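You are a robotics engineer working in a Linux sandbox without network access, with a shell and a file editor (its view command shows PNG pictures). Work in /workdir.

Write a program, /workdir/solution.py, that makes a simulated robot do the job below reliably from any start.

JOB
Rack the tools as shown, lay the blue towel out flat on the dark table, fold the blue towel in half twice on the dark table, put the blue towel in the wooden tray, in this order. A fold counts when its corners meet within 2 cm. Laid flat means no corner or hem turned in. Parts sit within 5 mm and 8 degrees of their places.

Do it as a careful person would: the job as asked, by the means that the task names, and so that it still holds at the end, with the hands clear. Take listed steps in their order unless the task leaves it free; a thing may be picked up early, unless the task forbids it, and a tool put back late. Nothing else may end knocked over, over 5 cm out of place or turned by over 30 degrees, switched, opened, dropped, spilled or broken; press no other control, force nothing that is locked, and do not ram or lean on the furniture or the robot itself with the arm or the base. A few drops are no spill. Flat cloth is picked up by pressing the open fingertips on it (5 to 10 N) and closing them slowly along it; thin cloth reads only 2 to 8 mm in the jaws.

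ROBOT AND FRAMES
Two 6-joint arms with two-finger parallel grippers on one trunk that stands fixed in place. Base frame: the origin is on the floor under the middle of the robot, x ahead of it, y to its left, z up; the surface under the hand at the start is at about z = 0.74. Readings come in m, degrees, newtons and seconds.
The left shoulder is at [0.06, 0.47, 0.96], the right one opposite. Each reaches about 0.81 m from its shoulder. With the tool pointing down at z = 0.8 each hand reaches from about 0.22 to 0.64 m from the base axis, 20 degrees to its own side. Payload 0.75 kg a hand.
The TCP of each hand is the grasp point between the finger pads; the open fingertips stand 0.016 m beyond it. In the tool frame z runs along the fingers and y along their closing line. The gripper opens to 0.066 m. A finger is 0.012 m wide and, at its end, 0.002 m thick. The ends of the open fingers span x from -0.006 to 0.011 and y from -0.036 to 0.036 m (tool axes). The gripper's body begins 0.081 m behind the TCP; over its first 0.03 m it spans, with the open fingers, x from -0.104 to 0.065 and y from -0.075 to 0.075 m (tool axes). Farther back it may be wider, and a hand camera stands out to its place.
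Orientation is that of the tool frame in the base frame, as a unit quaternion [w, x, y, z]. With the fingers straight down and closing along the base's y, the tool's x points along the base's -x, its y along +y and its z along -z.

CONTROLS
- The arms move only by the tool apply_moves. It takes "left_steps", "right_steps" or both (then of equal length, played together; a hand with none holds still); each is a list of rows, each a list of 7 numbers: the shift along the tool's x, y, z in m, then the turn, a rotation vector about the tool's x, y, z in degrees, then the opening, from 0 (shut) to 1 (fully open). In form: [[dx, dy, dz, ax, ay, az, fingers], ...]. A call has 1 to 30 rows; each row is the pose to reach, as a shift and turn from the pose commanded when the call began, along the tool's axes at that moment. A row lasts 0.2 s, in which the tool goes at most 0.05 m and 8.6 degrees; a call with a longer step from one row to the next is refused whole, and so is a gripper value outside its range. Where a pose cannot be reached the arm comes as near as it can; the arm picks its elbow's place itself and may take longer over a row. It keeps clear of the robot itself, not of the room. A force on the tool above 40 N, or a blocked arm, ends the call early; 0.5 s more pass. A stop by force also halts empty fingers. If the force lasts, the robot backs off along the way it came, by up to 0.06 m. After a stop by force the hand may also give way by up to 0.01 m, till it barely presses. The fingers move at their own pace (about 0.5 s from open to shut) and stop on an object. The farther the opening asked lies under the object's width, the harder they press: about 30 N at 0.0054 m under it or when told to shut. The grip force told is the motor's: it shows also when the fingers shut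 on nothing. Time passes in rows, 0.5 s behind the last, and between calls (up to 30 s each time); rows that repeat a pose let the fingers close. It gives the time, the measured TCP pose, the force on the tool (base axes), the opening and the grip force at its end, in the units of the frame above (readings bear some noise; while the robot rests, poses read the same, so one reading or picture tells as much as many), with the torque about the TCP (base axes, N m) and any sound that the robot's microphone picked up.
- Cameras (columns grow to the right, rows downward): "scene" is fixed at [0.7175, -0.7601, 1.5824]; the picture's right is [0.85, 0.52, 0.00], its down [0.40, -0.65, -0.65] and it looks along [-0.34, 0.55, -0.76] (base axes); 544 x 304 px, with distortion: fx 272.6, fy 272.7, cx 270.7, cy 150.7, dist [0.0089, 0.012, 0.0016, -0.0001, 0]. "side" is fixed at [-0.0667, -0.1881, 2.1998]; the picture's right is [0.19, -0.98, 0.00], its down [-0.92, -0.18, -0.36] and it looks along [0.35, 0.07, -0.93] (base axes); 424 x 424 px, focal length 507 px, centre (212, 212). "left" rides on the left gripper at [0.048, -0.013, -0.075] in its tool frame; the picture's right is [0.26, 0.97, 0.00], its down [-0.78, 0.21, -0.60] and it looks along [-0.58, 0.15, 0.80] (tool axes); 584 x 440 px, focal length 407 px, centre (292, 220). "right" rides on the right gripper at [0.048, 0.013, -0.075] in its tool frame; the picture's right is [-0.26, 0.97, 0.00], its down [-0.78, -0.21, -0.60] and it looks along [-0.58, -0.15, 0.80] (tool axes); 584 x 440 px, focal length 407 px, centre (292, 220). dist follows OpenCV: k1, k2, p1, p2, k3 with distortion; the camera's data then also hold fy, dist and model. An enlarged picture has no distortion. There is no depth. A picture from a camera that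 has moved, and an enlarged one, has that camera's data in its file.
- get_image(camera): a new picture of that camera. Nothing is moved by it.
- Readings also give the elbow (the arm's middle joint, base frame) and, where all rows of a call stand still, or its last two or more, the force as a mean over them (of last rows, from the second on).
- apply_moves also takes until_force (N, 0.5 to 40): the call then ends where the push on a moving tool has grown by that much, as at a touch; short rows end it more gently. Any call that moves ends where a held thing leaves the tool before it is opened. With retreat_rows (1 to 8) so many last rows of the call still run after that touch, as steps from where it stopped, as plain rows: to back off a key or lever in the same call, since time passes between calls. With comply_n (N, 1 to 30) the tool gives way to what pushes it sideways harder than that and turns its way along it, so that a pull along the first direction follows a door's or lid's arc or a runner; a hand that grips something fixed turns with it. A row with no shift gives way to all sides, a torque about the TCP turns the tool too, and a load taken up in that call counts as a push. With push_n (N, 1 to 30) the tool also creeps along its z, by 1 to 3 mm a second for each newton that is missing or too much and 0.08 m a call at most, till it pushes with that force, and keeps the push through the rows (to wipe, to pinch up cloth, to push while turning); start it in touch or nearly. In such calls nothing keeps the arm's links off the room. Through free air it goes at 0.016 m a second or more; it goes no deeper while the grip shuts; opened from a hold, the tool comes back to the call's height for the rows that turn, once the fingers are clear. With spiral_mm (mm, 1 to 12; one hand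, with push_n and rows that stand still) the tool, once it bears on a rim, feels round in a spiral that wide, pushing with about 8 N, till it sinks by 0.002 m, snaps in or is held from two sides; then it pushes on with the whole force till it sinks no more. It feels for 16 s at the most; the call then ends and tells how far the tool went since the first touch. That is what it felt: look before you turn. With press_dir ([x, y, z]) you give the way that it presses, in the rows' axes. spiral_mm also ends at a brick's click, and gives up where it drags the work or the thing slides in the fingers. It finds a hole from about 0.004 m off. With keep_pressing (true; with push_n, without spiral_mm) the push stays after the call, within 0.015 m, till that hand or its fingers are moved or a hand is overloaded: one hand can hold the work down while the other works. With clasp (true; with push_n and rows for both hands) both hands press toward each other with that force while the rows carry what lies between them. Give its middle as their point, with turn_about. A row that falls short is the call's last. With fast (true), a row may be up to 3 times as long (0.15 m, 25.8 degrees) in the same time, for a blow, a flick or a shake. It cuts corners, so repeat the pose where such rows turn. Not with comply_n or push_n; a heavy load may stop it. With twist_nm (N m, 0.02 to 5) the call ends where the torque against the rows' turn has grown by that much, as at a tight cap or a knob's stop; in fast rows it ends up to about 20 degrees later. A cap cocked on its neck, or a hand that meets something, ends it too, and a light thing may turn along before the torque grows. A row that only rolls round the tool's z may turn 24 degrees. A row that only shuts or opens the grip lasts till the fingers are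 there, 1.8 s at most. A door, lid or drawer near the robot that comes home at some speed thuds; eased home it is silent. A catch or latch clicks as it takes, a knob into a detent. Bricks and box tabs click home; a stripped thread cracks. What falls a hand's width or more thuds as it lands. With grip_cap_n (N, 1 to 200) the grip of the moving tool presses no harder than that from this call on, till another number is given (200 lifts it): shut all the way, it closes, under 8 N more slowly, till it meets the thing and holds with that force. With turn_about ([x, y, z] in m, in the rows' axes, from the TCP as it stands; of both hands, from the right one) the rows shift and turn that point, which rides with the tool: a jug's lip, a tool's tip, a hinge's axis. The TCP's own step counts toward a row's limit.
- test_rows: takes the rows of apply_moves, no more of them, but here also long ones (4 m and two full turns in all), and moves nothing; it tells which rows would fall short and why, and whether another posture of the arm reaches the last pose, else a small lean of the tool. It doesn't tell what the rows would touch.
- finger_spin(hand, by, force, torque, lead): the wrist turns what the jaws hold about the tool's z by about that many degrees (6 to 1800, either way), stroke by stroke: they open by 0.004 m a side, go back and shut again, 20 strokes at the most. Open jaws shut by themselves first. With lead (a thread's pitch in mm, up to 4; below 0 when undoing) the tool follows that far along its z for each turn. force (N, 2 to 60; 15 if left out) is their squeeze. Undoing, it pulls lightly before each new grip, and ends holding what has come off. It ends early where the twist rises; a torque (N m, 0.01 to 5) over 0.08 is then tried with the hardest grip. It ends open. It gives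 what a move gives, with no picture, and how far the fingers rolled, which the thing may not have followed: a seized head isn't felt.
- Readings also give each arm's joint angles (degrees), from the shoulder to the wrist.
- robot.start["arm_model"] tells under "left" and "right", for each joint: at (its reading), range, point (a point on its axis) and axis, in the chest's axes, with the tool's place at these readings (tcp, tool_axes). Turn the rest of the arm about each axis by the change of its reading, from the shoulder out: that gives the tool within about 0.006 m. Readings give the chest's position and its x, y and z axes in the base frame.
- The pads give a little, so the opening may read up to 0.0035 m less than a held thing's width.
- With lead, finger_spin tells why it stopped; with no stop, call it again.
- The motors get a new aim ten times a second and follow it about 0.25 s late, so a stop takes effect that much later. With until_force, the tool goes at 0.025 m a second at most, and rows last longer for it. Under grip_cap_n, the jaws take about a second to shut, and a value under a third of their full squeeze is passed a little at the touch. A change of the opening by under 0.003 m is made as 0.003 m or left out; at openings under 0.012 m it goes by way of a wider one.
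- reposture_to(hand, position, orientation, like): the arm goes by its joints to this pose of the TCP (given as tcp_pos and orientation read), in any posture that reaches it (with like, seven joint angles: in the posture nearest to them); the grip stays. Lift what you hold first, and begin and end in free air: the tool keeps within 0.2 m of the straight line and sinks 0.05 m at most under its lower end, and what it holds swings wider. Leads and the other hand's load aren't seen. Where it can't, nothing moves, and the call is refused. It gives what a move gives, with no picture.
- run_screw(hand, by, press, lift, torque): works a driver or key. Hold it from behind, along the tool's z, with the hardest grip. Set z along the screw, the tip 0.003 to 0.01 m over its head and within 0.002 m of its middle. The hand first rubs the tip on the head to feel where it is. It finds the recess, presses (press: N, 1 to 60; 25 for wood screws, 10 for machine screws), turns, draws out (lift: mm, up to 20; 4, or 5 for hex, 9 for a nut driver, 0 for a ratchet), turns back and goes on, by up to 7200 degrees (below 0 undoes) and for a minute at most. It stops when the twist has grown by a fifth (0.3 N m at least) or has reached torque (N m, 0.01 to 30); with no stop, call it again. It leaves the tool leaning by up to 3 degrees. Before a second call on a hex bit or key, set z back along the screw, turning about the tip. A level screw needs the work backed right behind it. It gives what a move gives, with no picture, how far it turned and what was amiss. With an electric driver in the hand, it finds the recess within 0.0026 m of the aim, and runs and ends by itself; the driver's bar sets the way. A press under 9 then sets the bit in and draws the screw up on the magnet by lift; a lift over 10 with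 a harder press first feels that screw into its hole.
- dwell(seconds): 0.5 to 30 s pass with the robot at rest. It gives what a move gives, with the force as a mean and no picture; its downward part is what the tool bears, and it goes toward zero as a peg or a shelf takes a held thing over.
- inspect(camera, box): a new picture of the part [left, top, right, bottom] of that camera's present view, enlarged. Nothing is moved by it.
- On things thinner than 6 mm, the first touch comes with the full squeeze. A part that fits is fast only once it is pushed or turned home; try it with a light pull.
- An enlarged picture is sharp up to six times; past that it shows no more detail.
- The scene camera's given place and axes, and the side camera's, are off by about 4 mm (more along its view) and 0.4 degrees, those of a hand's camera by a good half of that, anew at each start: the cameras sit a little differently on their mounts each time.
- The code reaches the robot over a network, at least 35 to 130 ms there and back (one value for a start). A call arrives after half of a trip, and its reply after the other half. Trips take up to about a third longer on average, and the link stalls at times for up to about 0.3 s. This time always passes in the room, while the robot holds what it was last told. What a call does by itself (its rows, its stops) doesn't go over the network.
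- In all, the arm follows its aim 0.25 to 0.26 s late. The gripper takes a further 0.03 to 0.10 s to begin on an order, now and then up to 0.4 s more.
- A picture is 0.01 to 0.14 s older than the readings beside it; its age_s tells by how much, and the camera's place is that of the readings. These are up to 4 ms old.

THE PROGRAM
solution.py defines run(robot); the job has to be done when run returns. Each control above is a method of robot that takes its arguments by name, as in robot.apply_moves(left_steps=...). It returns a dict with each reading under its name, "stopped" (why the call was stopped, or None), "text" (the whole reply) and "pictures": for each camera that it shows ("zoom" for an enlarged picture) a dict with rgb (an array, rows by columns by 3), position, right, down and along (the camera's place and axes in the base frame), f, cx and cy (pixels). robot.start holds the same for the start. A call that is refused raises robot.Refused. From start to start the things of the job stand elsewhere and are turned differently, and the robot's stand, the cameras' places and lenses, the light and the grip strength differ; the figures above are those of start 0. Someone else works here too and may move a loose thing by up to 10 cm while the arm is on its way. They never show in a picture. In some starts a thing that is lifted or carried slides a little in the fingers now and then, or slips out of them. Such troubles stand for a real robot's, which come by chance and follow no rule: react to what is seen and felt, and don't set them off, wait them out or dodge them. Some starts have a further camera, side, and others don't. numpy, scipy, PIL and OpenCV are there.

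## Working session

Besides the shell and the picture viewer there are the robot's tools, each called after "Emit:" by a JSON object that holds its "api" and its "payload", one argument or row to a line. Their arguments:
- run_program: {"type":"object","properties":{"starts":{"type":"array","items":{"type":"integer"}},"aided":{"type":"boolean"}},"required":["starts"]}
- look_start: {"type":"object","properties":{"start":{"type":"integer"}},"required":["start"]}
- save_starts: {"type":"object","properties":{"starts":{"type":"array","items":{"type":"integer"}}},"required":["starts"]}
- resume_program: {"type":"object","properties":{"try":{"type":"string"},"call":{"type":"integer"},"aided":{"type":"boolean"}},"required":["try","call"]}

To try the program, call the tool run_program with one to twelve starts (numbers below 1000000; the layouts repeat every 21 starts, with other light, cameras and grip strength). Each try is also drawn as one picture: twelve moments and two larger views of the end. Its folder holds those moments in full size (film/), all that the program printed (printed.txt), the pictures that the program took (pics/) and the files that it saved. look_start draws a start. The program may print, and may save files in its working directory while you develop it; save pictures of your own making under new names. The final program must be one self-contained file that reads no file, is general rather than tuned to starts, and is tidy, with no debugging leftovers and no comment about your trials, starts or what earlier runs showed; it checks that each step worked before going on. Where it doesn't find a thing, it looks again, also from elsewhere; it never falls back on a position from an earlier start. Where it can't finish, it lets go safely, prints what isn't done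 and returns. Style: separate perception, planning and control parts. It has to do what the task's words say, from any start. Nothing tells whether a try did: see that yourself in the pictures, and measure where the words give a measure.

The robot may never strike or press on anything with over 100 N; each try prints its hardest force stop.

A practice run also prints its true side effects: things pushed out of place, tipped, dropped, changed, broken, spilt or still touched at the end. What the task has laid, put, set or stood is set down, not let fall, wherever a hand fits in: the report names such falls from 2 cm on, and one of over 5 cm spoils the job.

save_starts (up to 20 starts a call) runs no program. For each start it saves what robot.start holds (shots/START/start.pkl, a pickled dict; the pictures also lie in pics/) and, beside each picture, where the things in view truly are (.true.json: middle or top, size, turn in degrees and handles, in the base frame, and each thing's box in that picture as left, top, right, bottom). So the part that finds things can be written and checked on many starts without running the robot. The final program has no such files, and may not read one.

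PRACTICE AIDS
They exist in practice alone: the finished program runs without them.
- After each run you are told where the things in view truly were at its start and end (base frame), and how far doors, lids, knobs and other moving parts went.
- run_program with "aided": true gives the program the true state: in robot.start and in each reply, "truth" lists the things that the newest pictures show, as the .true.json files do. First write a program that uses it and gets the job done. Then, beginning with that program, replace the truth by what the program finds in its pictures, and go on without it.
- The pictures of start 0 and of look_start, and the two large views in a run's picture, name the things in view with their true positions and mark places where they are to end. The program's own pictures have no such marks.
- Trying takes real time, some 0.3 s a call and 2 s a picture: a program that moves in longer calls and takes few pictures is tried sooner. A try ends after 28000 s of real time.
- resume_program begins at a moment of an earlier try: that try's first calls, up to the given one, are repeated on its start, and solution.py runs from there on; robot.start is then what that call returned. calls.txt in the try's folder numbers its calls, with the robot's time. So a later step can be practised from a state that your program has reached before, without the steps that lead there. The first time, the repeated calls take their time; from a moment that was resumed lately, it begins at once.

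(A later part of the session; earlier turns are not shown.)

```bash
cd /workdir && cat exp/dev.py exp/dev2.py exp/dev3.py tools/o.sh tools/sh.py; cat runs/034_start0/o.txt | cut -c1-220
```

```text
import pickle, time, os, sys, traceback
np.set_printoptions(precision=4,suppress=True,linewidth=200)
class Spy:
    def __init__(s,robot):
        s.r=robot;s.start=robot.start;s.Refused=robot.Refused;s.truth={};s.body=None
        if robot.start.get('t',1)>0:
            z=pickle.load(open('/workdir/cal/start%s.pkl'%hashlib_key(robot),'rb')) if os.path.exists('/workdir/cal/start%s.pkl'%hashlib_key(robot)) else pickle.load(open('/workdir/shots/%s/start.pkl'%hashlib_key(robot),'rb'))
            s.start={**z,**robot.start,'pictures':z['pictures'],'arm_model':z['arm_model']}
        elif int(hashlib_key(robot))>39: pickle.dump(dict(robot.start),open('/workdir/cal/start%s.pkl'%hashlib_key(robot),'wb'))
        s.f=open('log.stream','wb');s.n=0;s.t=robot.start.get('t',0);s.rec('start',{},s.start,0)
    def rec(s,name,k,r,w):
        d=dict(r);d['pictures']={c:{a:(cv2.imencode('.png',v)[1] if a=='rgb' else v) for a,v in p.items()} for c,p in r.get('pictures',{}).items()};d['wall']=w
        if s.body: d['errors']={h:m.errors.copy() for h,m in s.body.models.items()}
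        for t in r.get('truth') or []: s.truth[t['name']+('T' if 'top' in t else '')]=t
        s.t=r.get('t',s.t)
        pickle.dump((name,k,d),s.f);s.f.flush()
    def __getattr__(s,name):
        def f(**k):
            if s.t>globals().get('TMAX',1e9): raise SystemExit('time cap')
            t=time.time();r=getattr(s.r,name)(**k);s.n+=1;s.rec(name,k,r,time.time()-t)
            ex={a:b for a,b in r.items() if not a.startswith(('left_','right_','chest','truth','text','pictures','taken','stops so','stopped in')) and 'joints allow' not in a and a!='t' and b}
            if ex: note('   !',ex)
            return r
        return f
_F=None;SPY=None
def note(*a):
    global _F
    if _F is None: _F=open('o.txt','w')
    print(f'[{SPY.n} {SPY.t:.0f}s]' if SPY else '',*a,file=_F,flush=True)
def show(b,h,tag=''):
    a=b.arms[h];note(tag,h,'pos',(a.pose.p*1e3).round(1),'lag',((a.pose.p-a.aim.p)*1e3).round(1),'F',a.force.round(1),'w',a.width,b.reply[h+'_finger_force'])
def run(robot):
    global SPY
    SPY=Spy(robot);t=time.time();c=time.process_time()
    try: main(SPY)
    except SystemExit as e: note(e)
    except BaseException: note(traceback.format_exc());print(traceback.format_exc()[-200:])
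    print('wall %.0f cpu %.0f'%(time.time()-t,time.process_time()-c))
def boot(robot):
    b=Body(robot);robot.body=b;cv2.setNumThreads(1)
    f='/workdir/cal/%s.pkl'%hashlib_key(robot)
    if robot.start['t']>0:
        for h,e in pickle.load(open(f,'rb')).items(): b.models[h].errors=e
        for h in HANDS:
            b.arms[h].command_known=False
            if b.arms[h].width<.015: b.arms[h].grip=0
        return b,None
    if os.path.exists(f) and not globals().get('SURVEY_ALWAYS'):
        for h,e in pickle.load(open(f,'rb')).items(): b.models[h].errors=e
        return b,None
    views,m=survey(b);note('matches',m,*[b.models[h].errors.round(3) for h in HANDS])
    pickle.dump({h:b.models[h].errors for h in HANDS},open(f,'wb'))
    return b,views
def hashlib_key(robot): return os.path.basename(os.getcwd()).split('start')[1].split('_')[0]
def true_room(b,robot):
    import sys;sys.path.insert(0,'/workdir/tools');from lay import things
    T=things(int(hashlib_key(robot))%21);T.update(things(int(hashlib_key(robot))%21+21) if int(hashlib_key(robot))%21<19 else {})
    for n,t in T.items():
        if 'size' in t and 'centre' in t:
            s=t['size'];b.room.solids[n]=[Solid(t['centre'],t['foot_top_z'][1],(0,0),0,s[0]/2) if s[0]==s[1] else Solid(t['centre'],t['foot_top_z'][1],(s[0]/2,s[1]/2),t['yaw'])]
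    return T
def corners(robot): return ' '.join(str(c) for c in (np.array(robot.truth['blue towel']['own_corners'])*1000).round().astype(int))+' open %s'%robot.truth['blue towel']['lies_open'] if 'blue towel' in robot.truth else ''
def plan_pinch(pl,*a,**k):
    c=pinch_choices(pl,*a,**k);return (0,c[0]) if c else None
def tc(robot,k=None):
    c=np.array(robot.truth['blue towel']['own_corners']);return c if k is None else c[k]
def snap(b,h,tag=''):
    b.look(h);note(tag,'w %.4f'%b.arms[h].width,'F',b.arms[h].force.round(0),'tip',(b.arms[h].fingertip*1e3).round(0),corners(b.robot))
def ramp(b,grips,step=.005,hold=0):
    n=max(int(np.ceil(max(abs(b.arms[h].grip-g) for h,g in grips.items())/step)),1)
    qv=np.outer(np.arange(n+hold)%2,np.eye(6)[5])*0.8
    b.play({h:b.arms[h].command+qv for h in grips},{h:np.append(np.linspace(b.arms[h].grip,g,n+1)[1:],[g]*hold) for h,g in grips.items()})
def down(b,h,place,closing,opening,depth=-.005,slack=10):
    f=plan_pinch(b.planners[h],place,direction(closing),slack=slack,other=False);t=b.models[h].forward(f[1].posture)
    b.travel({h:b.models[h].inverse(raised(t,.06))},hold=1,grips={h:opening},gap=.015)
    for z in (.025,.008,depth): b.settle({h:raised(t,z)})
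    return t
def move(b,h,d,speed=.06,**k):
    a=b.arms[h].aim;b.shift({h:Pose(a.p+np.array(d),a.R)},speed,1,**k)
def variant():
    import fcntl
    with open('/workdir/exp/counter','r+') as f:
        fcntl.flock(f,fcntl.LOCK_EX);n=int(f.read() or 0);f.seek(0);f.write(str(n+1));f.truncate()
    note('variant',n);print('variant',n);return n
def remove(b,T,name,to,h='left'):
    t=T[name];c=np.array(t['centre']);b.room.solids.pop(name)
    f=plan_pinch(b.planners[h],c[:2],direction(0.),slack=90.,z=c[2]-.005,other=False);p=b.models[h].forward(f[1].posture)
    b.travel({h:b.models[h].inverse(raised(p,.09))},hold=1,grips={h:.066},gap=.015);b.settle({h:p});b.set_grips({h:0.});b.lift([h],.15)
    q=Pose(at_height(to,p.p[2]+.01),p.R);b.travel({h:b.models[h].inverse(raised(q,.12))},gap=.01);b.settle({h:q});b.set_grips({h:.066});b.lift([h],.15)
def shove(b,T,name,d,h='left'):
    t=T[name];c=np.array(t['centre']);b.room.solids.pop(name)
    f=plan_pinch(b.planners[h],c[:2],direction(0.),slack=90.,z=t['foot_top_z'][1],other=False);p=b.models[h].forward(f[1].posture)
    b.travel({h:b.models[h].inverse(raised(p,.05))},hold=1,grips={h:.02},gap=.015);b.settle({h:raised(p,.01)});b.settle({h:raised(p,-.006)});move(b,h,d);b.lift([h],.1)
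def edge_pinch(b,W,h,edge,way,d=.036,out=.012,L=5.,F=8.,an=1):
    a=b.arms[h];op=d+out
    f=plan_pinch(b.planners[h],edge+(d-op/2)*way,way,slack=0.,other=False);t=b.models[h].forward(f[1].posture);s=f[1].inner;W.inner[h]=s
    t=raised(tool_at(t.p+t.R@FINGERTIP,t.R@turn(0,-s*L)),op/2*abs(np.sin(np.radians(L)))-.002)
    b.travel({h:b.models[h].inverse(raised(t,.035))},hold=1,grips={h:op},gap=.005)
    for z in (.01,-.001): b.settle({h:raised(t,z)})
    b.press([h],F,4);l0=s*np.degrees(np.arcsin(a.pose.R[2,1]));b.look(h)
    W.work_fingers([h],np.append(np.linspace(op,0,9)[1:],[0.]*3),F,an,grip_cap_n=15);b.look(h)
    note('edge %.1f/%.0f'%(a.width*1e3,a.squeeze),'lean %.1f'%l0,'tip',(a.fingertip*1e3).round(),'off %.0f'%((a.fingertip[:2]-edge)@way*1e3),corners(b.robot))
VAR={}
def spread_of(robot):
    c=tc(robot);return 'D01 %.0f D23 %.0f D03 %.0f D12 %.0f max %.0f'%(*[1e3*length(c[i]-c[j]) for i,j in ((0,1),(2,3),(0,3),(1,2))],1e3*length(c[:,None]-c).max())
def tray_of(T):
    t=T['wooden tray'];return Rectangle(np.array(t['centre'][:2]),turn(2,t['yaw'])[:2,:2].T,0)
NAMES={'stand':'tool stand','shaker':'small shaker','strainer':'strainer top','jigger':'copper jigger','muddler':'walnut muddler','spoon':'short bar spoon','cap':'shaker cap','tray':'wooden tray','leaflet':'leaflet'}
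def miss(b,h,t):
    a=b.arms[h];note('  miss',((a.pose.p-t.p)*1e3).round(1),to_rotvec(a.pose.R@t.R.T).round(1),'lag',(a.joints-a.command).round(2),'F',a.force.round(0))
def told(b,name,pose):
    t=b.robot.truth.get(NAMES[name])
    if not t: return ''
    mid=pose.p+pose.R@(UP*(SHAFT_Z-.001 if name=='spoon' else t['size'][2]/2 if name=='stand' else SHAPES[name].height/2))
    return 'est-true %s tilt %.1f/%s'%(((mid-t['centre'])*1e3).round(1),np.degrees(np.arccos(min(pose.R[2,2],1))),t.get('tilt'))
def seated(b,name):
    T=b.robot.truth;t=T.get(NAMES[name]);s=T.get('tool stand')
    if not(t and s): return ''
    d=(np.array(t['centre'])-s['centre'])@turn(2,s['yaw']);w=HOLES['shaker'][:2] if name in STACK else HOLES[name][:2] if name in HOLES else (0,FORK_Y)
    return '%s foot %.3f tilt %s%s'%(((d[:2]-w)*1e3).round(1),t['foot_top_z'][0],t.get('tilt'),' yaw %.0f'%wrap(t['yaw']-s['yaw']) if name=='spoon' else '')
def true_wall(b):
    import sys;sys.path.insert(0,'/workdir/tools');from lay import things
    b.room.wall_y=things(int(hashlib_key(None))%21)['dark tableT']['top'][1]+.74
#!/bin/bash
for r in "$@"; do echo "== $r"; grep -v -E "pressed|matches|^  File|^    |hung${X:+|$X}" /workdir/runs/$r/o.txt | sed -E 's/array\(//g; s/np.float[0-9]+//g; s/ +/ /g; s/([0-9]\.[0-9]{3})[0-9]+/\1/g; s/ pos \[[^]]*\] lag \[[^]]*\]//; s/(place|inward|long_edge|flaw)=//g; s/Corner//g; s/\[ /[/g; s/[(),]//g; s/0\.([0-9])/.\1/g; s/ 74[012]\]/]/g; s/^\[([0-9]+) [0-9]+s\] pinched/~/; s/right/R/g; s/left/L/g' | cut -c1-${W:-170} | awk '/^~/{printf "%s ",$0;next}{print}'; done
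import sys
from lib import *
# usage: sh.py cols scale run:calls,... ...
cols=int(sys.argv[1]);sc=float(sys.argv[2]);ims=[];lab=[]
for a in sys.argv[3:]:
    run,calls=a.split(':');L,M,V=allviews(run,('left','right','scene','side'));S=[]
    for c in calls.split(','):
        if '-' in c: a,b=c.split('-');S+=range(int(a),int(b or 9999)+1)
        else: S.append(int(c))
    for c in S:
        if c not in V: continue
        v=V[c];im=v.rgb.copy();t=tr(v,'blue towel');hand=v.cam in HANDS
        im=up(im) if hand else im[:,:,::-1].copy()
        if t and not os.environ.get('NOT'):
            for k,p in enumerate(t['own_corners']):
                q,d=v.project(np.array(p))
                if d<=0.01: continue
                q=np.array(v.size)-1-q if hand else q;q=tuple(int(x) for x in q);cv2.circle(im,q,4,(0,0,255),1);cv2.putText(im,str(k),(q[0]+5,q[1]),0,.5,(0,0,255),1)
        ims.append(im);lab.append(f"{run.split('start')[1]}:{c} {v.cam}")
mont(ims,'/workdir/view/a.png',cols,sc,lab)
[27 25s] matches {'left': 806, 'right': 1123} [-2.159 -0.156 -0.454  6.204  1.248  0.201  0.001  0.     0.001  0.124 -0.118 -0.009] [ 1.462  0.377 -0.419 -3.908 -0.837  0.088  0.002  0.    -0.001  0.087 -0.02   0.004]
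[27 25s] seek stand (np.float64(1.47), array([0.5548, 0.2673, 0.74  ]))
[27 25s] seek shaker (np.float64(1.02), array([0.3897, 0.3827, 0.74  ]))
[27 25s] seek strainer (np.float64(0.79), array([0.3376, 0.1134, 0.74  ]))
[27 25s] seek jigger (np.float64(1.07), array([0.4268, 0.2727, 0.74  ]))
[27 25s] seek muddler (np.float64(1.25), array([0.4369, 0.0856, 0.74  ]))
[27 25s] seek spoon (np.float64(0.78), array([0.2956, 0.2675, 0.74  ]))
[27 25s] seek cap (np.float64(0.98), array([0.5898, 0.0462, 0.74  ]))
[27 25s] seek leaflet (np.float64(1.12), array([0.7453, 0.2414, 0.74  ]))
[27 25s] seek tray (np.float64(1.16), array([ 0.3733, -0.4687,  0.74  ]))
[27 25s] missing []
[27 25s] == RACK shaker left -15.0 -112.5 0.0
[29 57s] sight shaker 1.09 [-0.4264  0.5371  0.    ]
[31 59s] sight shaker 0.89 [-0.0153  0.2046  0.    ]
[32 60s]   miss [ 0.3  0.7 -0.5] [0.4 0.1 0.1] lag [-0.14 -0.41 -0.13  0.84 -0.05 -0.24] F [1. 0. 2.]
[33 61s]   miss [0.7 0.5 0.8] [ 0.3 -0.  -0.1] lag [-0.09 -0.42 -0.32  0.51  0.22 -0.15] F [1. 0. 2.]
[34 62s]   miss [-1.2 -2.1  0.5] [-0.4  0.   0. ] lag [ 0.07 -0.63 -0.14  1.07  0.2  -0.34] F [ 1. -0.  2.]
[36 64s] gripped left pos [387.8 381.4 833. ] lag [ 0.6 -3.4  3.7] F [-0.4  0.   3.9] w 0.0564 29.7
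[38 66s] held 1.18 [ 0.3776 -0.0245 -1.0833] [-1.4 -1.   0.8] est-true [-1.9 -2.4  0.2] tilt 1.5/1
[40 69s] held 1.05 [ 0.0202  0.0325 -0.0723] [ 0.  0. -1.] est-true [-1.3 -1.8 -0. ] tilt 0.5/1
[40 69s] stand 1.26 [-0.6997  0.2917  0.    ] est-true [ 0.1 -1.4  0.5] tilt 0.0/0
[41 70s]   miss [ 2.2 -1.   4.9] [-0.2 -0.3  0.7] lag [-0.22  0.19 -1.1   0.6   0.75  0.36] F [ 0. -1.  2.]
[42 70s] held 1.11 [0.0028 0.0405 0.0694] [0.  0.  1.1] est-true [-0.6 -2.  -0.3] tilt 0.4/1
[42 70s] stand 1.27 [-0.1844 -0.2024  0.    ] est-true [-0.1 -1.6  0.5] tilt 0.0/0
[43 71s]   miss [-0.7  0.3 -0.9] [-0.1 -0.2 -0.4] lag [-0.19 -0.19 -0.22  0.57  0.05 -0.1 ] F [ 2. -1.  2.]
[44 72s]   miss [-1.4  0.6 -3.7] [ 0.4  0.4 -0.1] lag [-0.12  0.12 -0.08  0.4   0.16 -0.07] F [-8.  6. -1.]
[45 72s] above est-true [-0.4 -1.9  0.3] tilt 0.6/1
[46 74s]   miss [ 1.1 -0.8 10.6] [ 0.3 -0.   0.1] lag [-0.09  0.2  -0.96  0.33  0.5   0.15] F [-1.  0.  1.]
[47 76s]   miss [ 2.3 -1.   2. ] [ 0.1 -0.4  0.2] lag [-0.12  0.17 -0.91  0.3   0.12  0.26] F [ 0. -0.  5.]
[48 76s] in est-true [-0.  -1.7  0. ] tilt 0.4/0
[51 79s] check 0.98 [ 2.5212 -0.7572  0.    ] est-true [-0.1 -1.6 -2. ] tilt 0.0/0 SEAT [-0.6 -2.3] foot 0.748 tilt 0
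[51 79s] stand 1.21 [-0.0967  0.1534  0.    ] est-true [-0.2 -1.4  0.5] tilt 0.0/0
[51 79s] == RACK strainer left -52.5 -112.5 0.0
[54 84s] sight strainer 0.64 [-0.7616  0.0633  0.    ]
[56 85s] sight strainer 0.7 [-0.1156  0.0527  0.    ]
[57 86s]   miss [-0.4 -0.4 -1.3] [-0.2 -0.2  0.1] lag [-0.08  0.26  0.3  -0.04 -0.36 -0.02] F [0. 0. 3.]
[58 87s]   miss [-1.6  1.3 -1. ] [0.5 0.3 0.3] lag [-0.01  0.4   0.29 -0.05  0.1   0.34] F [-0.  1.  2.]
[59 88s]   miss [ 0.1 -0.9  0.9] [-0.2 -0.2 -0.1] lag [ 0.06  0.3   0.27 -0.08 -0.04  0.33] F [ 1. -0.  2.]
[61 90s] gripped left pos [336.7 112.9 792. ] lag [-1.9  2.1 -3.8] F [ 0.1 -0.1  4.1] w 0.0286 29.6
[63 91s] held 0.98 [-0.8526  0.5171  3.6842] [-0.2 -0.4  0.1] est-true [-0.2 -3.4 -4. ] tilt 1.7/2
[65 94s] held 0.86 [ 0.0557 -0.0496 -0.0311] [ 0.3 -0.3 -0.2] est-true [-1.1 -2.5 -1.9] tilt 0.8/1
[65 94s] stand 1.37 [0.3861 0.098  0.    ] est-true [ 0.2 -1.3  0.5] tilt 0.0/0
[66 95s]   miss [ 2.  -0.7  4.4] [-0.2 -0.3 -0.3] lag [ 0.02  0.74 -0.54 -0.12  0.64 -0.02] F [ 1. -0.  1.]
[67 95s] held 0.90 [-0.0366  0.0646  0.0498] [0.1 0.1 0.5] est-true [-0.5 -2.9 -1.7] tilt 0.3/0
[67 95s] stand 1.37 [0.0674 0.0141 0.    ] est-true [ 0.3 -1.3  0.5] tilt 0.0/0
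[68 96s]   miss [-0.6  0.5 -4.6] [-0.1  0.1  0. ] lag [-0.04  0.74  0.34  0.01 -0.16 -0.07] F [ 3. -2.  1.]
[69 97s]   miss [-0.6  0.5 -1.6] [-0.1  0.1  0. ] lag [-0.11  0.63  0.84  0.14 -0.48 -0.13] F [-2.  2.  0.]
[70 97s] above est-true [-1.  -2.9 -1.6] tilt 0.1/0
[71 99s]   miss [ 1.2 -0.4  8.8] [-0.4 -0.3  0.2] lag [-0.14  0.29 -1.12  0.22  1.32 -0.04] F [ 2. -2.  6.]
[72 101s]   miss [ 1.2 -0.4  8.8] [-0.4 -0.4  0.3] lag [-0.13  0.19 -0.93  0.18  1.13  0.1 ] F [ 1. -1.  6.]
[73 103s]   miss [ 3.1 -0.6  7.6] [-0.8 -1.1  0.4] lag [-0.2  -0.12 -0.36  0.14  0.03  0.13] F [ 4. -2. 13.]
[74 104s]    ! {'heard': 'snap'}
[74 104s]   miss [ 5.2 -1.7 -0.9] [-1.4 -2.   0.5] lag [-0.25 -0.44  0.26  0.27 -1.28  0.17] F [ 1. -2. 19.]
[75 104s] in est-true [ 2.  -2.8 -4.9] tilt 2.4/3
[78 107s] check 0.80 [-1.7189 -1.8545  0.    ] est-true [-0.  -3.2 -3. ] tilt 0.0/0 SEAT [-0.6 -1.3] foot 0.838 tilt 0
[78 107s] stand 1.43 [ 0.1484 -0.3913  0.    ] est-true [ 0.4 -1.7  0.5] tilt 0.0/0
[78 107s] == RACK cap left -37.5 -120.0 2.6
[81 112s] sight cap 0.9 [-1.4633 -0.2301  0.    ]
[83 113s] sight cap 0.79 [-0.2155  0.2619  0.    ]
[84 114s]   miss [-0.2 -0.7  0.5] [ 0.  -0.4 -0.2] lag [-0.13  0.45  0.23  0.08 -0.03 -0.28] F [ 1. -0.  2.]
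[85 115s]   miss [-2.7  1.2 -3.2] [ 0.5  0.5 -0.2] lag [-0.07  0.49  0.54  0.13  0.31 -0.47] F [-3.  2.  1.]
[86 116s]   miss [-1.4  0.3 -0.6] [ 0.   0.1 -0.1] lag [-0.04  0.31  1.    0.26  0.11 -0.64] F [-5.  4.  3.]
[88 118s] gripped left pos [583.   49.4 759.6] lag [ -4.6   3.8 -11.3] F [-4.1  3.6  1.9] w 0.0351 29.9
[90 120s] held 1.24 [-0.0057  0.1457  0.6512] [ 0.9 -0.5  1.7] est-true [-0.1 -1.9 -0.1] tilt 1.1/1
[92 123s] held 0.97 [-0.0747  0.0312  0.1966] [-0.5  0.2 -0.8] est-true [-1.4 -2.2  0.1] tilt 2.0/2
[92 123s] stand 0.00 [ 0.0001 -0.0003  0.    ] est-true [ 0.4 -1.7  0.5] tilt 0.0/0
[93 124s]   miss [0.3 0.2 2.2] [-0.3 -0.2 -0.1] lag [ 0.12  1.27  0.49  0.18 -0.16 -0.3 ] F [ 4. -3. -0.]
[94 124s] held 0.88 [ 0.009   0.0049 -0.0004] [0.1 0.  0. ] est-true [-1.2 -2.3 -0.2] tilt 0.3/1
[94 124s] stand 0.00 [ 0.0001 -0.0003  0.    ] est-true [ 0.4 -1.7  0.5] tilt 0.0/0
[95 125s]   miss [1.  0.6 9.4] [-0.6 -0.8 -0. ] lag [-0.08  0.29  0.49  0.76 -0.18 -0.91] F [-1. -1.  0.]
[96 126s]   miss [0.8 1.9 1.5] [ 0.1 -0.   0.1] lag [-0.27  0.16  0.35  0.59  0.14 -0.89] F [-1.  1.  1.]
[97 126s] above est-true [-1.1 -2.7 -0.2] tilt 0.1/0
[98 128s]   miss [2.6 0.6 5.1] [-0.  -0.6  0.4] lag [-0.1  -0.32 -0.17 -0.49  0.54  0.43] F [ 0. -1.  3.]
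[99 129s]   miss [2.5 0.7 4.8] [-0.  -0.6  0.4] lag [-0.09 -0.34 -0.14 -0.52  0.53  0.46] F [-0. -1.  7.]
[100 131s]    ! {'heard': 'snap'}
[100 131s]   miss [ 7.8 -1.4  3. ] [-0.8 -2.   0.6] lag [-0.14  0.16 -0.19 -0.25 -1.59  0.27] F [-2.  0. 12.]
[101 133s]   miss [13.9 -4.6  2. ] [-2.1 -3.9  1. ] lag [-0.13  0.78 -0.1   0.47 -4.59 -0.04] F [-3.  0. 20.]
[102 133s] in est-true [-0.4 -2.4 -2.1] tilt 4.5/8
[104 136s]    ! {'stopped': 'stopped in row 5 (left hand): the held thing left the tool; the commanded pose is now the measured one'}
[105 136s] check 0.33 [2.8548 2.8644 0.    ] est-true [ 3.  -3.8 -3.6] tilt 0.0/0 SEAT [ 2.3 -0.1] foot 0.872 tilt 0
[105 136s] stand 0.75 [ 0.3425 -1.1816  0.    ] est-true [-0.2 -2.9  0.5] tilt 0.0/0
[105 136s] == RACK jigger left -30.0 -150.0 0.9
[108 140s] sight jigger 1.02 [-1.0797  0.4235  0.    ]
[110 141s] sight jigger 1.09 [-0.1819 -0.107   0.    ]
[111 142s]   miss [-0.1 -1.4 -0.5] [ 0.  -0.1  0.2] lag [-0.15  0.24  0.04  0.04  0.04  0.15] F [ 0. -0.  2.]
[112 143s]   miss [-1.5 -1.  -0. ] [ 0.1  0.2 -0.4] lag [ 0.08  0.24  0.02  0.03  0.3  -0.02] F [1. 0. 2.]
[113 144s]   miss [-0.5 -0.7 -1.4] [-0.  -0.1 -0. ] lag [ 0.22  0.35  0.2  -0.05 -0.13  0.14] F [ 0. -1.  2.]
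[115 146s] gripped left pos [425.  272.6 807.2] lag [-2.5 -0.2 -3.8] F [-1.1  0.4  3.8] w 0.0385 29.7
[117 148s] held 1.25 [-0.1948  0.158   0.5326] [-1.  -1.  -0.1] est-true [-1.7 -2.4  0.2] tilt 0.9/1
[119 150s] held 1.18 [-0.0221  0.0428  0.0849] [-0.   0.  -0.2] est-true [-0.7 -1.2  0.9] tilt 0.9/2
[119 150s] stand 1.11 [-0.3362  1.8203  0.    ] est-true [-0.6 -1.1  0.5] tilt 0.0/0
[120 151s]   miss [-0.3 -0.2  0.8] [0.2 0.4 0.3] lag [-0.09  0.38  0.79 -0.05  0.26  0.28] F [-4.  1.  1.]
[121 151s] held 1.13 [ 0.0203 -0.0314 -0.0112] [0.1 0.  0.1] est-true [-0.5 -0.9  0.3] tilt 0.4/1
[121 151s] stand 1.21 [0.2324 0.3975 0.    ] est-true [-0.4 -0.7  0.5] tilt 0.0/0
[122 152s]   miss [ 3.6 -1.6  2.5] [-0.1 -0.8 -0.3] lag [ 0.02  0.48  0.11 -0.25  0.08  0.2 ] F [2. 0. 1.]
[123 153s]   miss [-1.  -0.2 -0.9] [-0.1 -0.2 -0.2] lag [ 0.07  0.24  0.76 -0.19 -0.57  0.01] F [0. 0. 0.]
[124 153s] above est-true [-0.9 -1.2  0.6] tilt 0.3/0
[125 155s]   miss [ 0.4  0.8 10.1] [-0.  -0.3  0. ] lag [-0.05 -0.35 -0.02 -0.38  0.77  0.29] F [ 1. -0.  2.]
[126 157s]   miss [1.1 0.4 2.1] [-0.2 -0.4  0.2] lag [-0.08 -0.33 -0.05 -0.26  0.57  0.32] F [-1.  0.  6.]
[127 157s] in est-true [-0.6 -1.6  0.6] tilt 0.5/1
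[130 160s] check 0.65 [ 1.7557 -0.6316  0.    ] est-true [ 0.8 -2.6 -1.5] tilt 0.0/0 SEAT [ 1.4 -0.3] foot 0.748 tilt 0
[130 160s] stand 0.67 [-1.8994 -0.9958  0.    ] est-true [-2.3 -1.7  0.5] tilt 0.0/0
[130 160s] == RACK muddler left -45.0 -105.0 0.0
[133 164s] sight muddler 0.76 [-1.504   0.7973  0.    ]
[135 165s] sight muddler 0.79 [-0.0554  0.1861  0.    ]
[136 166s]   miss [-0.9  1.8 -8.5] [0.4 0.3 0.2] lag [ 0.08  2.18  0.07 -0.05  0.01  0.19] F [ 7. -6. -1.]
[137 167s]   miss [-0.4  1.4  3.6] [ 0.3  0.2 -0. ] lag [ 0.04  2.04 -0.41 -0.12  0.99  0.16] F [ 2. -0. -0.]
[138 168s]   miss [1.  0.1 2.7] [-0.6 -0.7  0.1] lag [-0.01  1.38  0.28 -0.21  0.07  0.28] F [ 4. -6.  1.]
[140 170s] gripped left pos [436.2  86.7 879.9] lag [ -1.8   2.9 -14.2] F [ 2.3 -2.4 -0.1] w 0.0224 29.9
[142 172s] held 1.22 [-0.5499  0.251   1.0004] [-0.  -0.4  1. ] est-true [ 0.2 -3.4 -1.3] tilt 0.6/1
[144 176s] held 1.28 [ 0.2806 -0.1056 -0.4486] [-0.1 -0.  -0.9] est-true [-1.7 -2.2  2.5] tilt 0.8/2
[144 176s] stand 0.62 [-0.733  -5.5083  0.    ] est-true [-1.1 -6.2  0.5] tilt 0.0/0
[145 177s]   miss [ 0.2 -0.9  1.9] [-0.1 -0.2 -0.2] lag [0.13 0.21 0.42 0.04 0.04 0.12] F [1. 0. 1.]
[146 177s] held 1.32 [-0.0005  0.0221  0.0325] [ 0.   0.  -2.8] est-true [-1.6 -1.6  2.8] tilt 0.2/1
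[146 177s] stand 0.76 [-0.8648 -4.8871  0.    ] est-true [-1.2 -5.6  0.5] tilt 0.0/0
[147 178s]   miss [ 1.   0.4 -0.1] [-0. -0.  0.] lag [0.05 0.41 0.1  0.04 0.15 0.04] F [-0. -1.  2.]
[148 179s]   miss [-0.4  0.5 -0.5] [-0.1  0.1  0.1] lag [-0.04  0.39  0.24  0.16  0.13 -0.01] F [ 2. -1.  3.]
[149 179s] above est-true [-1.8 -1.3  2.5] tilt 0.1/1
[150 181s]   miss [-0.3 -0.2 16.8] [-0.2  0.   0. ] lag [ 0.02 -0.03 -0.54  0.21  1.21 -0.03] F [ 1. -1.  2.]
[151 183s]   miss [ 2.2 -0.4  4.1] [-0.3 -0.7  0.2] lag [-0.02 -0.04 -0.53  0.2   0.52  0.16] F [ 1. -1.  5.]
[152 183s] in est-true [ 0.7 -1.6  2.1] tilt 0.7/2
[155 186s] check 0.32 [-1.7795  0.6201  0.    ] est-true [-1.   0.9 -2. ] tilt 0.0/0 SEAT [0.4 0.8] foot 0.748 tilt 0
[155 186s] stand 0.16 [ 0.1694 -7.8847  0.    ] est-true [ -1.  -13.5   0.5] tilt 0.0/0
[155 186s] == RACK spoon left 0.0 0.0 3.1
[158 190s] sight spoon 0.97 [0.1264 0.4472 0.    ]
[160 192s] sight spoon 0.97 [0.169  0.1235 0.    ]
[161 193s]   miss [ 2.4 -2.   1.6] [-0.1 -0.5  0.4] lag [ 0.27  0.17  0.09 -0.05 -0.02  0.42] F [ 1. -0.  2.]
[162 194s]   miss [0.7 0.2 0.2] [-0. -0. -0.] lag [ 0.15  0.19 -0.01 -0.04  0.02  0.26] F [ 1. -1.  1.]
[163 195s]   miss [ 0.4  0.7 -0.2] [ 0.  -0.1  0.2] lag [ 0.05  0.21  0.03 -0.16 -0.03  0.43] F [ 1. -0.  1.]
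[165 196s] gripped left pos [294.7 273.3 767.7] lag [-1.9  1.3 -1.8] F [0.2 0.4 1.1] w 0.0049 29.7
[167 198s] held 0.73 [-3.5343  0.3227  4.2466] [-0.1 -7.1  1.1] est-true [-0.3 -4.4 -5. ] tilt 6.6/2
[170 206s] held 0.57 [-0.3376  0.2128  1.3312] [-0.2  2.5  0. ] est-true [-0.6 -4.6 -0.1] tilt 3.1/2
[170 206s] stand 0.09 [-2.5763  0.144   0.    ] est-true [-3.8 -5.4  0.5] tilt 0.0/0
[171 207s]   miss [2.7 0.7 3.1] [-0.2 -0.3  0.4] lag [-0.25  0.56  0.27  0.05 -0.16  0.01] F [ 2. -1.  1.]
[172 207s] held 0.66 [-2.7703  0.4583  1.2609] [-0.4  0.9 -0.2] est-true [-1.1 -1.3 -1.1] tilt 1.3/1
[172 207s] stand 0.12 [-0.8647 -1.7456  0.    ] est-true [-2.1 -7.3  0.5] tilt 0.0/0
[173 208s]   miss [-0.4 -0.   1.8] [-0.2 -0.1  0.3] lag [-0.27  0.18  0.66  0.15 -0.36  0.22] F [ 0. -1.  2.]
[174 209s]   miss [-1.9  0.  -1.4] [ 0.5  0.5 -0. ] lag [-0.1   0.43  0.41 -0.19  0.26  0.55] F [-7.  3.  3.]
[175 209s] above est-true [-0.3 -3.9  1.1] tilt 0.7/1
[176 211s]   miss [ 0.  -0.5  5.9] [ 0.3 -0.  -0.4] lag [-0.11 -0.27 -0.1  -0.24  0.94  0.24] F [-2.  1.  4.]
[177 212s]   miss [ 0.5 -1.1  4.6] [ 0.2 -0.2 -0.4] lag [-0.11 -0.29 -0.03 -0.13  0.7   0.14] F [-2.  1.  6.]
[178 212s] in est-true [-0.8 -4.  -0.9] tilt 0.3/6
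[181 215s] check 0.44 [-3.2672 -1.1247  0.    ] est-true [ 0.4 -4.7 -0.5] tilt 0.0/0 SEAT [-3.2  1.8] foot 0.779 tilt 0 yaw 0
[181 215s] stand 0.05 [0.9526 0.2193 0.    ] est-true [-0.3 -5.4  0.5] tilt 0.0/0
```

```bash
cd /workdir && cat src/a_geometry.py src/c_things.py
```

```text
"""Rack the bar tools as the leaflet shows, then spread, fold and put away the blue towel.

Parts: geometry and kinematics, perception, planning, control, and the job itself.
Lengths are in metres, angles in degrees unless a name says otherwise, places in the base frame.
"""
from collections import namedtuple
from contextlib import suppress
from itertools import combinations, product

import cv2
import numpy as np
from scipy import ndimage
from scipy.spatial.transform import Rotation

# ======================================================================================
# Geometry and kinematics
# ======================================================================================

HANDS = ("left", "right")
OTHER = {"left": "right", "right": "left"}
SIDE = {"left": 1.0, "right": -1.0}
TABLE_Z = 0.74
TABLE_FRONT = 0.26
UP = np.array([0.0, 0.0, 1.0])
FINGERS_DOWN = np.diag([-1.0, 1.0, -1.0])
MAX_OPENING = 0.066
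TIP_LENGTH = 0.016
CAMERA_PLACE = {"left": np.array([0.0477, -0.0125, -0.075]), "right": np.array([0.0477, 0.0125, -0.075])}

FINGERTIP = np.array([0.003, 0.0, TIP_LENGTH])
PATH_POINTS = 33

# Balls (x, y, z, radius) in the tool frame; a finger's y counts outward from its pad.
FINGER_BALLS = np.array([[-0.002, 0.001, 0.013, 0.003], [0.008, 0.001, 0.013, 0.003], [-0.004, 0.003, 0.0, 0.005],
                         [0.009, 0.003, 0.0, 0.005], [-0.008, 0.006, -0.018, 0.007], [0.013, 0.006, -0.018, 0.007],
                         [-0.012, 0.010, -0.040, 0.010], [0.020, 0.010, -0.040, 0.010], [-0.010, 0.012, -0.064, 0.014],
                         [0.012, 0.012, -0.064, 0.014]])
GRIPPER_BALLS = np.array([[x, y, -0.096, 0.018] for x in (-0.012, 0.012) for y in np.linspace(-0.06, 0.06, 6)]
                         + [[0.054, y, -0.085, 0.014] for y in (-0.012, 0.012)]
                         + [[0.036, 0.0, -0.090, 0.014], [-0.080, 0.0, -0.113, 0.031], [-0.048, 0.0, -0.122, 0.022],
                            [0.0, 0.0, -0.125, 0.036], [0.0, 0.0, -0.160, 0.044], [0.0, 0.0, -0.200, 0.046]])

Pose = namedtuple("Pose", "p R")


class Trouble(Exception):
    """A step did not work, and no way is left to put it right."""


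class Slip(Exception):
    """The fingers did not get the thing, or have lost it; another try may help."""


def unit(v):
    v = np.asarray(v, float)
    return v / np.maximum(np.linalg.norm(v, axis=-1, keepdims=True), 1e-12)


def length(v):
    return np.linalg.norm(v, axis=-1)


def wrap(angle):
    return (angle + 180.0) % 360.0 - 180.0


def bearing(v):
    return np.degrees(np.arctan2(v[..., 1], v[..., 0]))


def direction(angle):
    return np.stack([np.cos(np.radians(angle)), np.sin(np.radians(angle))], -1)


def across(v):
    """The plane vector turned a quarter turn to the left."""
    return np.stack([-v[..., 1], v[..., 0]], -1)


def at_height(xy, z):
    xy = np.asarray(xy, float)[..., :2]
    return np.concatenate([xy, np.broadcast_to(z, xy.shape[:-1])[..., None]], -1)


def box_distance(places, half):
    """Distance from a rectangle round the origin with these half sizes; negative inside."""
    beyond = np.abs(places) - half
    return length(np.maximum(beyond, 0.0)) + np.minimum(beyond.max(-1), 0.0)


def square_rim(count):
    """So many points along each side of the unit square round the origin."""
    t = np.linspace(-0.5, 0.5, count)
    return np.concatenate([np.stack(pair, -1) for end in (-0.5, 0.5) for pair in ((t, 0 * t + end), (0 * t + end, t))])


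def turn(axis, angle):
    """Rotation matrices about the axis 0, 1 or 2."""
    c, s = np.cos(np.radians(angle)), np.sin(np.radians(angle))
    R = np.zeros(np.shape(angle) + (3, 3))
    i, j = (axis + 1) % 3, (axis + 2) % 3
    R[..., axis, axis] = 1.0
    R[..., i, i], R[..., j, j], R[..., j, i], R[..., i, j] = c, c, s, -s
    return R


def from_rotvec(v):
    return Rotation.from_rotvec(v, degrees=True).as_matrix()


def to_rotvec(R):
    return Rotation.from_matrix(R).as_rotvec(degrees=True)


def nearest_rotation(M):
    u, _, vt = np.linalg.svd(M)
    return u @ vt


def attitude(yaw, tilt=0.0, lean=0.0):
    """Tool axes: the camera looks along yaw; the fingers are tilted that way and leant to its left."""
    return turn(2, yaw) @ turn(0, lean) @ turn(1, -np.asarray(tilt)) @ FINGERS_DOWN


def tipped(yaw, toward, angle):
    """Tool axes: first fingers down at this yaw, then tipped by the angle so that they point toward a bearing."""
    return turn(2, toward) @ turn(1, -np.asarray(angle)) @ turn(2, yaw - toward) @ FINGERS_DOWN


def yaw_of(R):
    """The yaw that the tool would have if it were tipped back to fingers down."""
    return bearing(np.array([R[1, 1] - R[0, 0], -R[1, 0] - R[0, 1]]))


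def tool_at(place, R, point=FINGERTIP):
    """The tool pose with these axes that brings a point of the tool to the place."""
    return Pose(place - R @ point, R)


def options(*ranges):
    """All combinations of the values, as one array for each range."""
    return [grid.ravel() for grid in np.meshgrid(*ranges, indexing="ij")]


def raised(pose, height):
    return Pose(pose.p + height * UP, pose.R)


def gauss_newton(residuals, x, steps, rounds, scale=None, robust_rows=None):
    """Minimise squared residuals; the first robust_rows of them count by a Cauchy loss of that scale."""
    x = np.array(x, float)
    for _ in range(rounds):
        r = residuals(x)
        J = np.stack([(residuals(x + d) - r) / d.sum() for d in np.diag(steps)], 1)
        w = np.ones(len(r))
        if scale is not None:
            w[:robust_rows] = 1.0 / (1.0 + (r[:robust_rows] / scale) ** 2)
        x -= np.linalg.lstsq(J * np.sqrt(w)[:, None], r * np.sqrt(w), rcond=None)[0]
    return x


class ArmModel:
    """Kinematics of one arm, with the errors of its joint readings and of its camera's mount."""

    JOINTS = [0, 1, 3, 4, 5, 6]

    def __init__(self, hand, start):
        model = start["arm_model"][hand]
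        chest = np.array(start["chest position"])
        points = np.array(model["point"])[self.JOINTS] + chest
        tcp = np.array(model["tcp"]) + chest
        upper = points[2] - points[1]
        self.hand = hand
        self.shoulder = points[1]
        self.upper = length(upper)
        self.fore = length(points[4] - points[2])
        self.wrist = length(tcp - points[4])
        self.sense = np.sign(model["axis"][0][2])
        outward = upper[:2] @ direction(self.sense * model["at"][0])
        self.crook = np.degrees(np.arctan2(outward, upper[2])) - model["at"][1]
        self.limits = np.array(model["range"])[self.JOINTS]
        axes = nearest_rotation(np.array(model["tool_axes"]).T)
        camera = camera_pose(start["pictures"][hand])
        self.mount = Pose(CAMERA_PLACE[hand], axes.T @ camera.R)
        self.camera_bias = camera.p - tcp - axes @ self.mount.p
        self.errors = np.zeros(12)

    def links(self, q):
        """Elbow, wrist and tool pose at true joint angles."""
        q = np.asarray(q, float)
        heading = turn(2, self.sense * q[..., 0])
        elbow = self.shoulder + self.upper * (heading @ turn(1, q[..., 1] + self.crook))[..., 2]
        fore = heading @ turn(1, q[..., 1] + q[..., 2] - 90.0)
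        wrist = elbow + self.fore * fore[..., 0]
        R = fore @ turn(0, self.sense * q[..., 3]) @ turn(1, q[..., 4]) @ turn(0, self.sense * q[..., 5]) @ turn(1, 90.0)
        return elbow, wrist, Pose(wrist + self.wrist * R[..., 2], R)

    def forward(self, q):
        return self.links(q)[2]

    def inverse(self, pose):
        """Joint angles with the elbow up and the forearm rolled least; a pose too far off gives a straight arm."""
        w = pose.p - self.wrist * pose.R[..., 2] - self.shoulder
        heading = np.degrees(np.arctan2(w[..., 1], w[..., 0]))
        d = length(w)
        a, b = self.upper, self.fore
        at_shoulder = np.degrees(np.arccos(np.clip((a * a + d * d - b * b) / (2 * a * d), -1, 1)))
        at_elbow = np.degrees(np.arccos(np.clip((d * d - a * a - b * b) / (2 * a * b), -1, 1)))
        q2 = np.degrees(np.arctan2(length(w[..., :2]), w[..., 2])) - at_shoulder - self.crook
        q3 = at_elbow + self.crook
        M = np.swapaxes(turn(2, heading) @ turn(1, q2 + q3 - 90.0), -1, -2) @ pose.R @ turn(1, -90.0)
        way = np.where(M[..., 2, 0] > 0, -1.0, 1.0)
        q4 = np.degrees(np.arctan2(way * M[..., 1, 0], -way * M[..., 2, 0]))
        q5 = way * np.degrees(np.arccos(np.clip(M[..., 0, 0], -1, 1)))
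        q6 = np.degrees(np.arctan2(way * M[..., 0, 1], way * M[..., 0, 2]))
        return np.stack([self.sense * heading, q2, q3, self.sense * q4, q5, self.sense * q6], -1)

    def ease(self, q):
        """Degrees left to the nearest joint limit, straight elbow or far-rolled forearm."""
        read = q - self.errors[:6]
        room = np.minimum(read - self.limits[:, 0], self.limits[:, 1] - read).min(-1) - 3.0
        return np.minimum(room, np.minimum(q[..., 2] - self.crook - 18.0, 75.0 - np.abs(q[..., 3])))

    def heading(self, p):
        return bearing(np.asarray(p)[..., :2] - self.shoulder[:2])

    def true_joints(self, read, angles):
        """True joint angles for a pose as read; the coarser angle readings settle a nearly straight wrist."""
        q = np.array(angles, float)[self.JOINTS]
        fine = self.inverse(read)
        return (fine if np.abs(fine - q).max() < 2.0 else q) + self.errors[:6]

    def camera_joints(self, camera):
        """The joint readings at which the camera is said to have this pose."""
        R = camera.R @ self.mount.R.T
        return self.inverse(Pose(camera.p - self.camera_bias - R @ self.mount.p, R))

    def true_camera(self, joints, errors=None):
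        e = self.errors if errors is None else errors
        tool = self.forward(joints + e[:6])
        return Pose(tool.p + tool.R @ (self.mount.p + e[6:9]), tool.R @ from_rotvec(e[9:]) @ self.mount.R)

    def glide(self, start, end, points=None, turning=None):
        """Joint path on which the TCP goes straight, or through the points, while the wrist joints turn evenly."""
        if points is None:
            points = np.linspace(self.forward(start).p, self.forward(end).p, PATH_POINTS)
        if turning is None:
            turning = np.linspace(0.0, 1.0, len(points))
        q = start + turning[:, None] * (end - start)
        for _ in range(7):
            p = self.forward(q).p
            J = np.stack([(self.forward(q + 0.01 * step).p - p) / 0.01 for step in np.eye(6)[:3]], -1)
            pull = np.linalg.solve(J @ np.swapaxes(J, 1, 2) + 1e-8 * np.eye(3), (points - p)[..., None])
            q[:, :3] += np.clip((np.swapaxes(J, 1, 2) @ pull)[..., 0], -15.0, 15.0)
        return q

    def straight(self, start, pose):
        """Joint path on which the tool shifts and turns evenly to a pose nearby."""
        p, R = self.forward(start)
        t = np.linspace(0.0, 1.0, PATH_POINTS)[:, None]
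        return self.inverse(Pose(p + t * (pose.p - p), from_rotvec(t * to_rotvec(pose.R @ R.T)) @ R))

    def balls(self, q, opening):
        """Centres and radii of balls that cover the fingers, the gripper and the arm."""
        elbow, wrist, tool = self.links(q)
        finger = FINGER_BALLS + [0.0, opening / 2, 0.0, 0.0]
        hand = np.concatenate([finger, finger * [1.0, -1.0, 1.0, 1.0], GRIPPER_BALLS])
        t = np.linspace(0.0, 1.0, 7)[1:, None]
        centres = [tool.p[..., None, :] + hand[:, :3] @ np.swapaxes(tool.R, -1, -2),
                   wrist[..., None, :] + t * (elbow - wrist)[..., None, :]]
        return np.concatenate(centres, -2), np.append(hand[:, 3], [0.042] * len(t))

    def looking_at(self, target, yaw, pitch, distance, lean=0.0):
        """The tool pose that puts the target between the fingers in the picture, seen pitch degrees off the vertical."""
        sight = unit(np.array([0.0, 0.0, TIP_LENGTH]) - self.mount.p)
        R = attitude(yaw, pitch - np.degrees(np.arctan2(-sight[0], sight[2])), lean)
        return Pose(np.asarray(target) - R @ self.mount.p - np.asarray(distance)[..., None] * (R @ sight), R)


def camera_pose(picture):
    axes = np.array([picture["right"], picture["down"], picture["along"]], float).T
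    return Pose(np.array(picture["position"], float), nearest_rotation(axes))


# ======================================================================================
# Perception: what the rigid things look like
# ======================================================================================

def line(a, b, spacing=0.005):
    """Points along a straight edge, each followed by the edge's direction."""
    a, b = np.array(a, float), np.array(b, float)
    count = max(int(length(b - a) / spacing), 1)
    return np.hstack([a + (np.arange(count)[:, None] + 0.5) / count * (b - a), np.tile(unit(b - a), (count, 1))])


def oval(centre, radii, spacing=0.003):
    """Points round a level ellipse, each followed by its direction there."""
    spokes = direction(np.linspace(0.0, 360.0, max(int(2 * np.pi * np.mean(radii) / spacing), 12), endpoint=False))
    return np.hstack([centre + at_height(spokes * radii, 0.0), at_height(unit(across(spokes) * radii), 0.0)])


def frame(half, z, spacing=0.005):
    """The four edges of a level rectangle round the origin."""
    corners = at_height(np.array([[1, 1], [-1, 1], [-1, -1], [1, -1]]) * half, z)
    return np.vstack([line(a, b, spacing) for a, b in zip(corners, np.roll(corners, 1, 0))])


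class Shape:
    """A thing's edges in its own frame, whose origin is under its middle on the table.

    It fills the blocks (x, y, half length, half width, rounding, height) and looks the same after so many degrees of turn.
    """

    def __init__(self, edges, blocks, period=360.0, red_spot=None):
        self.edges, self.blocks, self.period, self.red_spot = edges, blocks, period, red_spot
        self.level_edges = edges[np.abs(edges[:, 5]) < 1e-6]
        self.reach = length(edges[:, :2]).max()
        self.height = max(block[5] for block in blocks)

    def contour(self, eye):
        return self.edges


class TurnedShape(Shape):
    """A thing that is round about its upright axis. Its profile (radius, height) runs from the foot upward."""

    def __init__(self, profile, lid_rings=()):
        self.profile = np.array(profile)
        rising = self.profile[:np.argmax(self.profile[:, 1]) + 1]
        self.levels = np.linspace(0.0, rising[-1, 1], 40)
        self.radii = np.interp(self.levels, rising[:, 1], rising[:, 0])
        self.radius, self.foot_radius = self.profile[:, 0].max(), self.profile[0, 0]
        self.normals = -across(unit(np.diff(self.profile, axis=0, prepend=[[0.0, 0.0]])))
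        self.rings = [oval((0.0, 0.0, z), (r, r)) for r, z in self.profile[:-1]]
        self.lid = [oval((0.0, 0.0, rising[-1, 1]), (r, r)) for r in lid_rings]
        blocks = [(0.0, 0.0, 0.0, 0.0, r, z) for n, (r, z) in enumerate(rising) if r >= rising[n:, 0].max()]
        super().__init__(np.vstack(self.rings + self.lid), blocks, period=0.0)

    def radius_at(self, z):
        return np.interp(z, self.levels, self.radii)

    def contour(self, eye):
        """The outline and the sharp rims that show from this place."""
        parts = list(self.lid)
        for ring, start, end, before, normal in zip(self.rings, self.profile, self.profile[1:], self.normals, self.normals[1:]):
            outward = ring[:, :2] @ eye[:2] / start[0] - start[0]
            facing = [n[0] * outward + n[1] * (eye[2] - start[1]) > 0 for n in (before, normal)]
            parts.append(ring[facing[0] | facing[1] if before @ normal < 0.75 else facing[0] != facing[1]])
            lever, grazing = normal[0] * length(eye[:2]), normal @ start - normal[1] * eye[2]
            if abs(grazing) < lever:
                for side in (-1.0, 1.0):
                    spoke = direction(bearing(eye) + side * np.degrees(np.arccos(grazing / lever)))
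                    parts.append(line(at_height(start[0] * spoke, start[1]), at_height(end[0] * spoke, end[1]), 0.003))
        edges = np.vstack(parts)
        points = edges[:, None, :3]
        share = (self.levels - points[..., 2]) / (eye[2] - points[..., 2] + 1e-9)
        sights = points[..., :2] + share[..., None] * (eye[:2] - points[..., :2])
        return edges[~((share > 0.003) & (share < 1.0) & (length(sights) < self.radii - 0.0008) & (points[..., 2] < self.height)).any(1)]


STAND_HALF, STAND_TOP, HOLE_FLOOR = np.array([0.100, 0.048]), 0.032, 0.006
HOLES = {"shaker": (-0.062, 0.012, 0.0276), "jigger": (0.012, 0.012, 0.0202), "muddler": (0.072, 0.012, 0.0162)}
FORKS, FORK_Y, FORK_SADDLE, FORK_TOP = (-0.045, 0.035), -0.036, 0.044, 0.053
REST_TOP, SHAFT_THICKNESS, SHAFT_WIDTH = 0.016, 0.003, 0.006
SHAFT_Z = REST_TOP + SHAFT_THICKNESS / 2
KNOB = np.array([-0.086, 0.0, SHAFT_Z])

SHAPES = {
    "stand": Shape(np.vstack([frame(STAND_HALF, STAND_TOP)] + [oval((x, y, STAND_TOP), (r, r)) for x, y, r in HOLES.values()]),
                   [(0.0, 0.0, *STAND_HALF, 0.0, STAND_TOP)] + [(x, FORK_Y, 0.004, 0.010, 0.0, FORK_TOP) for x in FORKS]),
    "shaker": TurnedShape([(0.0244, 0.0), (0.0302, 0.098), (0.0288, 0.098), (0.0287, 0.096)]),
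    "strainer": TurnedShape([(0.0317, 0.0), (0.0317, 0.011), (0.0282, 0.020), (0.023, 0.029), (0.0154, 0.0334), (0.0154, 0.048), (0.0, 0.048)],
                            lid_rings=(0.0083, 0.0112)),
    "jigger": TurnedShape([(0.0187, 0.0), (0.012, 0.031), (0.0218, 0.073), (0.0207, 0.073), (0.0203, 0.071)]),
    "muddler": TurnedShape([(0.015, 0.0), (0.0147, 0.035), (0.0093, 0.084), (0.0126, 0.140), (0.0112, 0.147), (0.006, 0.152), (0.0, 0.152)]),
    "spoon": Shape(np.vstack([line((-0.079, y, REST_TOP + 0.0025), (0.061, y, REST_TOP + 0.0025)) for y in (-0.003, 0.003)]
                             + [oval(KNOB, (0.0076, 0.0058), 0.0015), oval((0.0775, 0.0, SHAFT_Z), (0.017, 0.012), 0.002)]),
                   [(0.0, 0.0, 0.094, 0.013, 0.0, 0.023)], red_spot=KNOB),
    "cap": TurnedShape([(0.0174, 0.0), (0.0174, 0.0185), (0.0151, 0.0228), (0.0, 0.0228)]),
    "leaflet": Shape(np.vstack([line((-0.21, y, z), (0.21, y, z), 0.01) for y, z in ((-0.096, 0.002), (0.0, 0.265))]
                               + [line((x, -0.096, 0.002), (x, 0.0, 0.265), 0.01) for x in (-0.21, 0.21)]),
                     [(0.0, 0.0, 0.215, 0.098 - 0.36 * z, 0.0, z + 0.033) for z in np.arange(8) * 0.033]),
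    "tray": Shape(np.vstack([frame((0.125, 0.100), 0.030, 0.008), frame((0.119, 0.094), 0.030, 0.008)]),
                  [(0.0, 0.0, 0.125, 0.100, 0.0, 0.030)], period=180.0),
}
```

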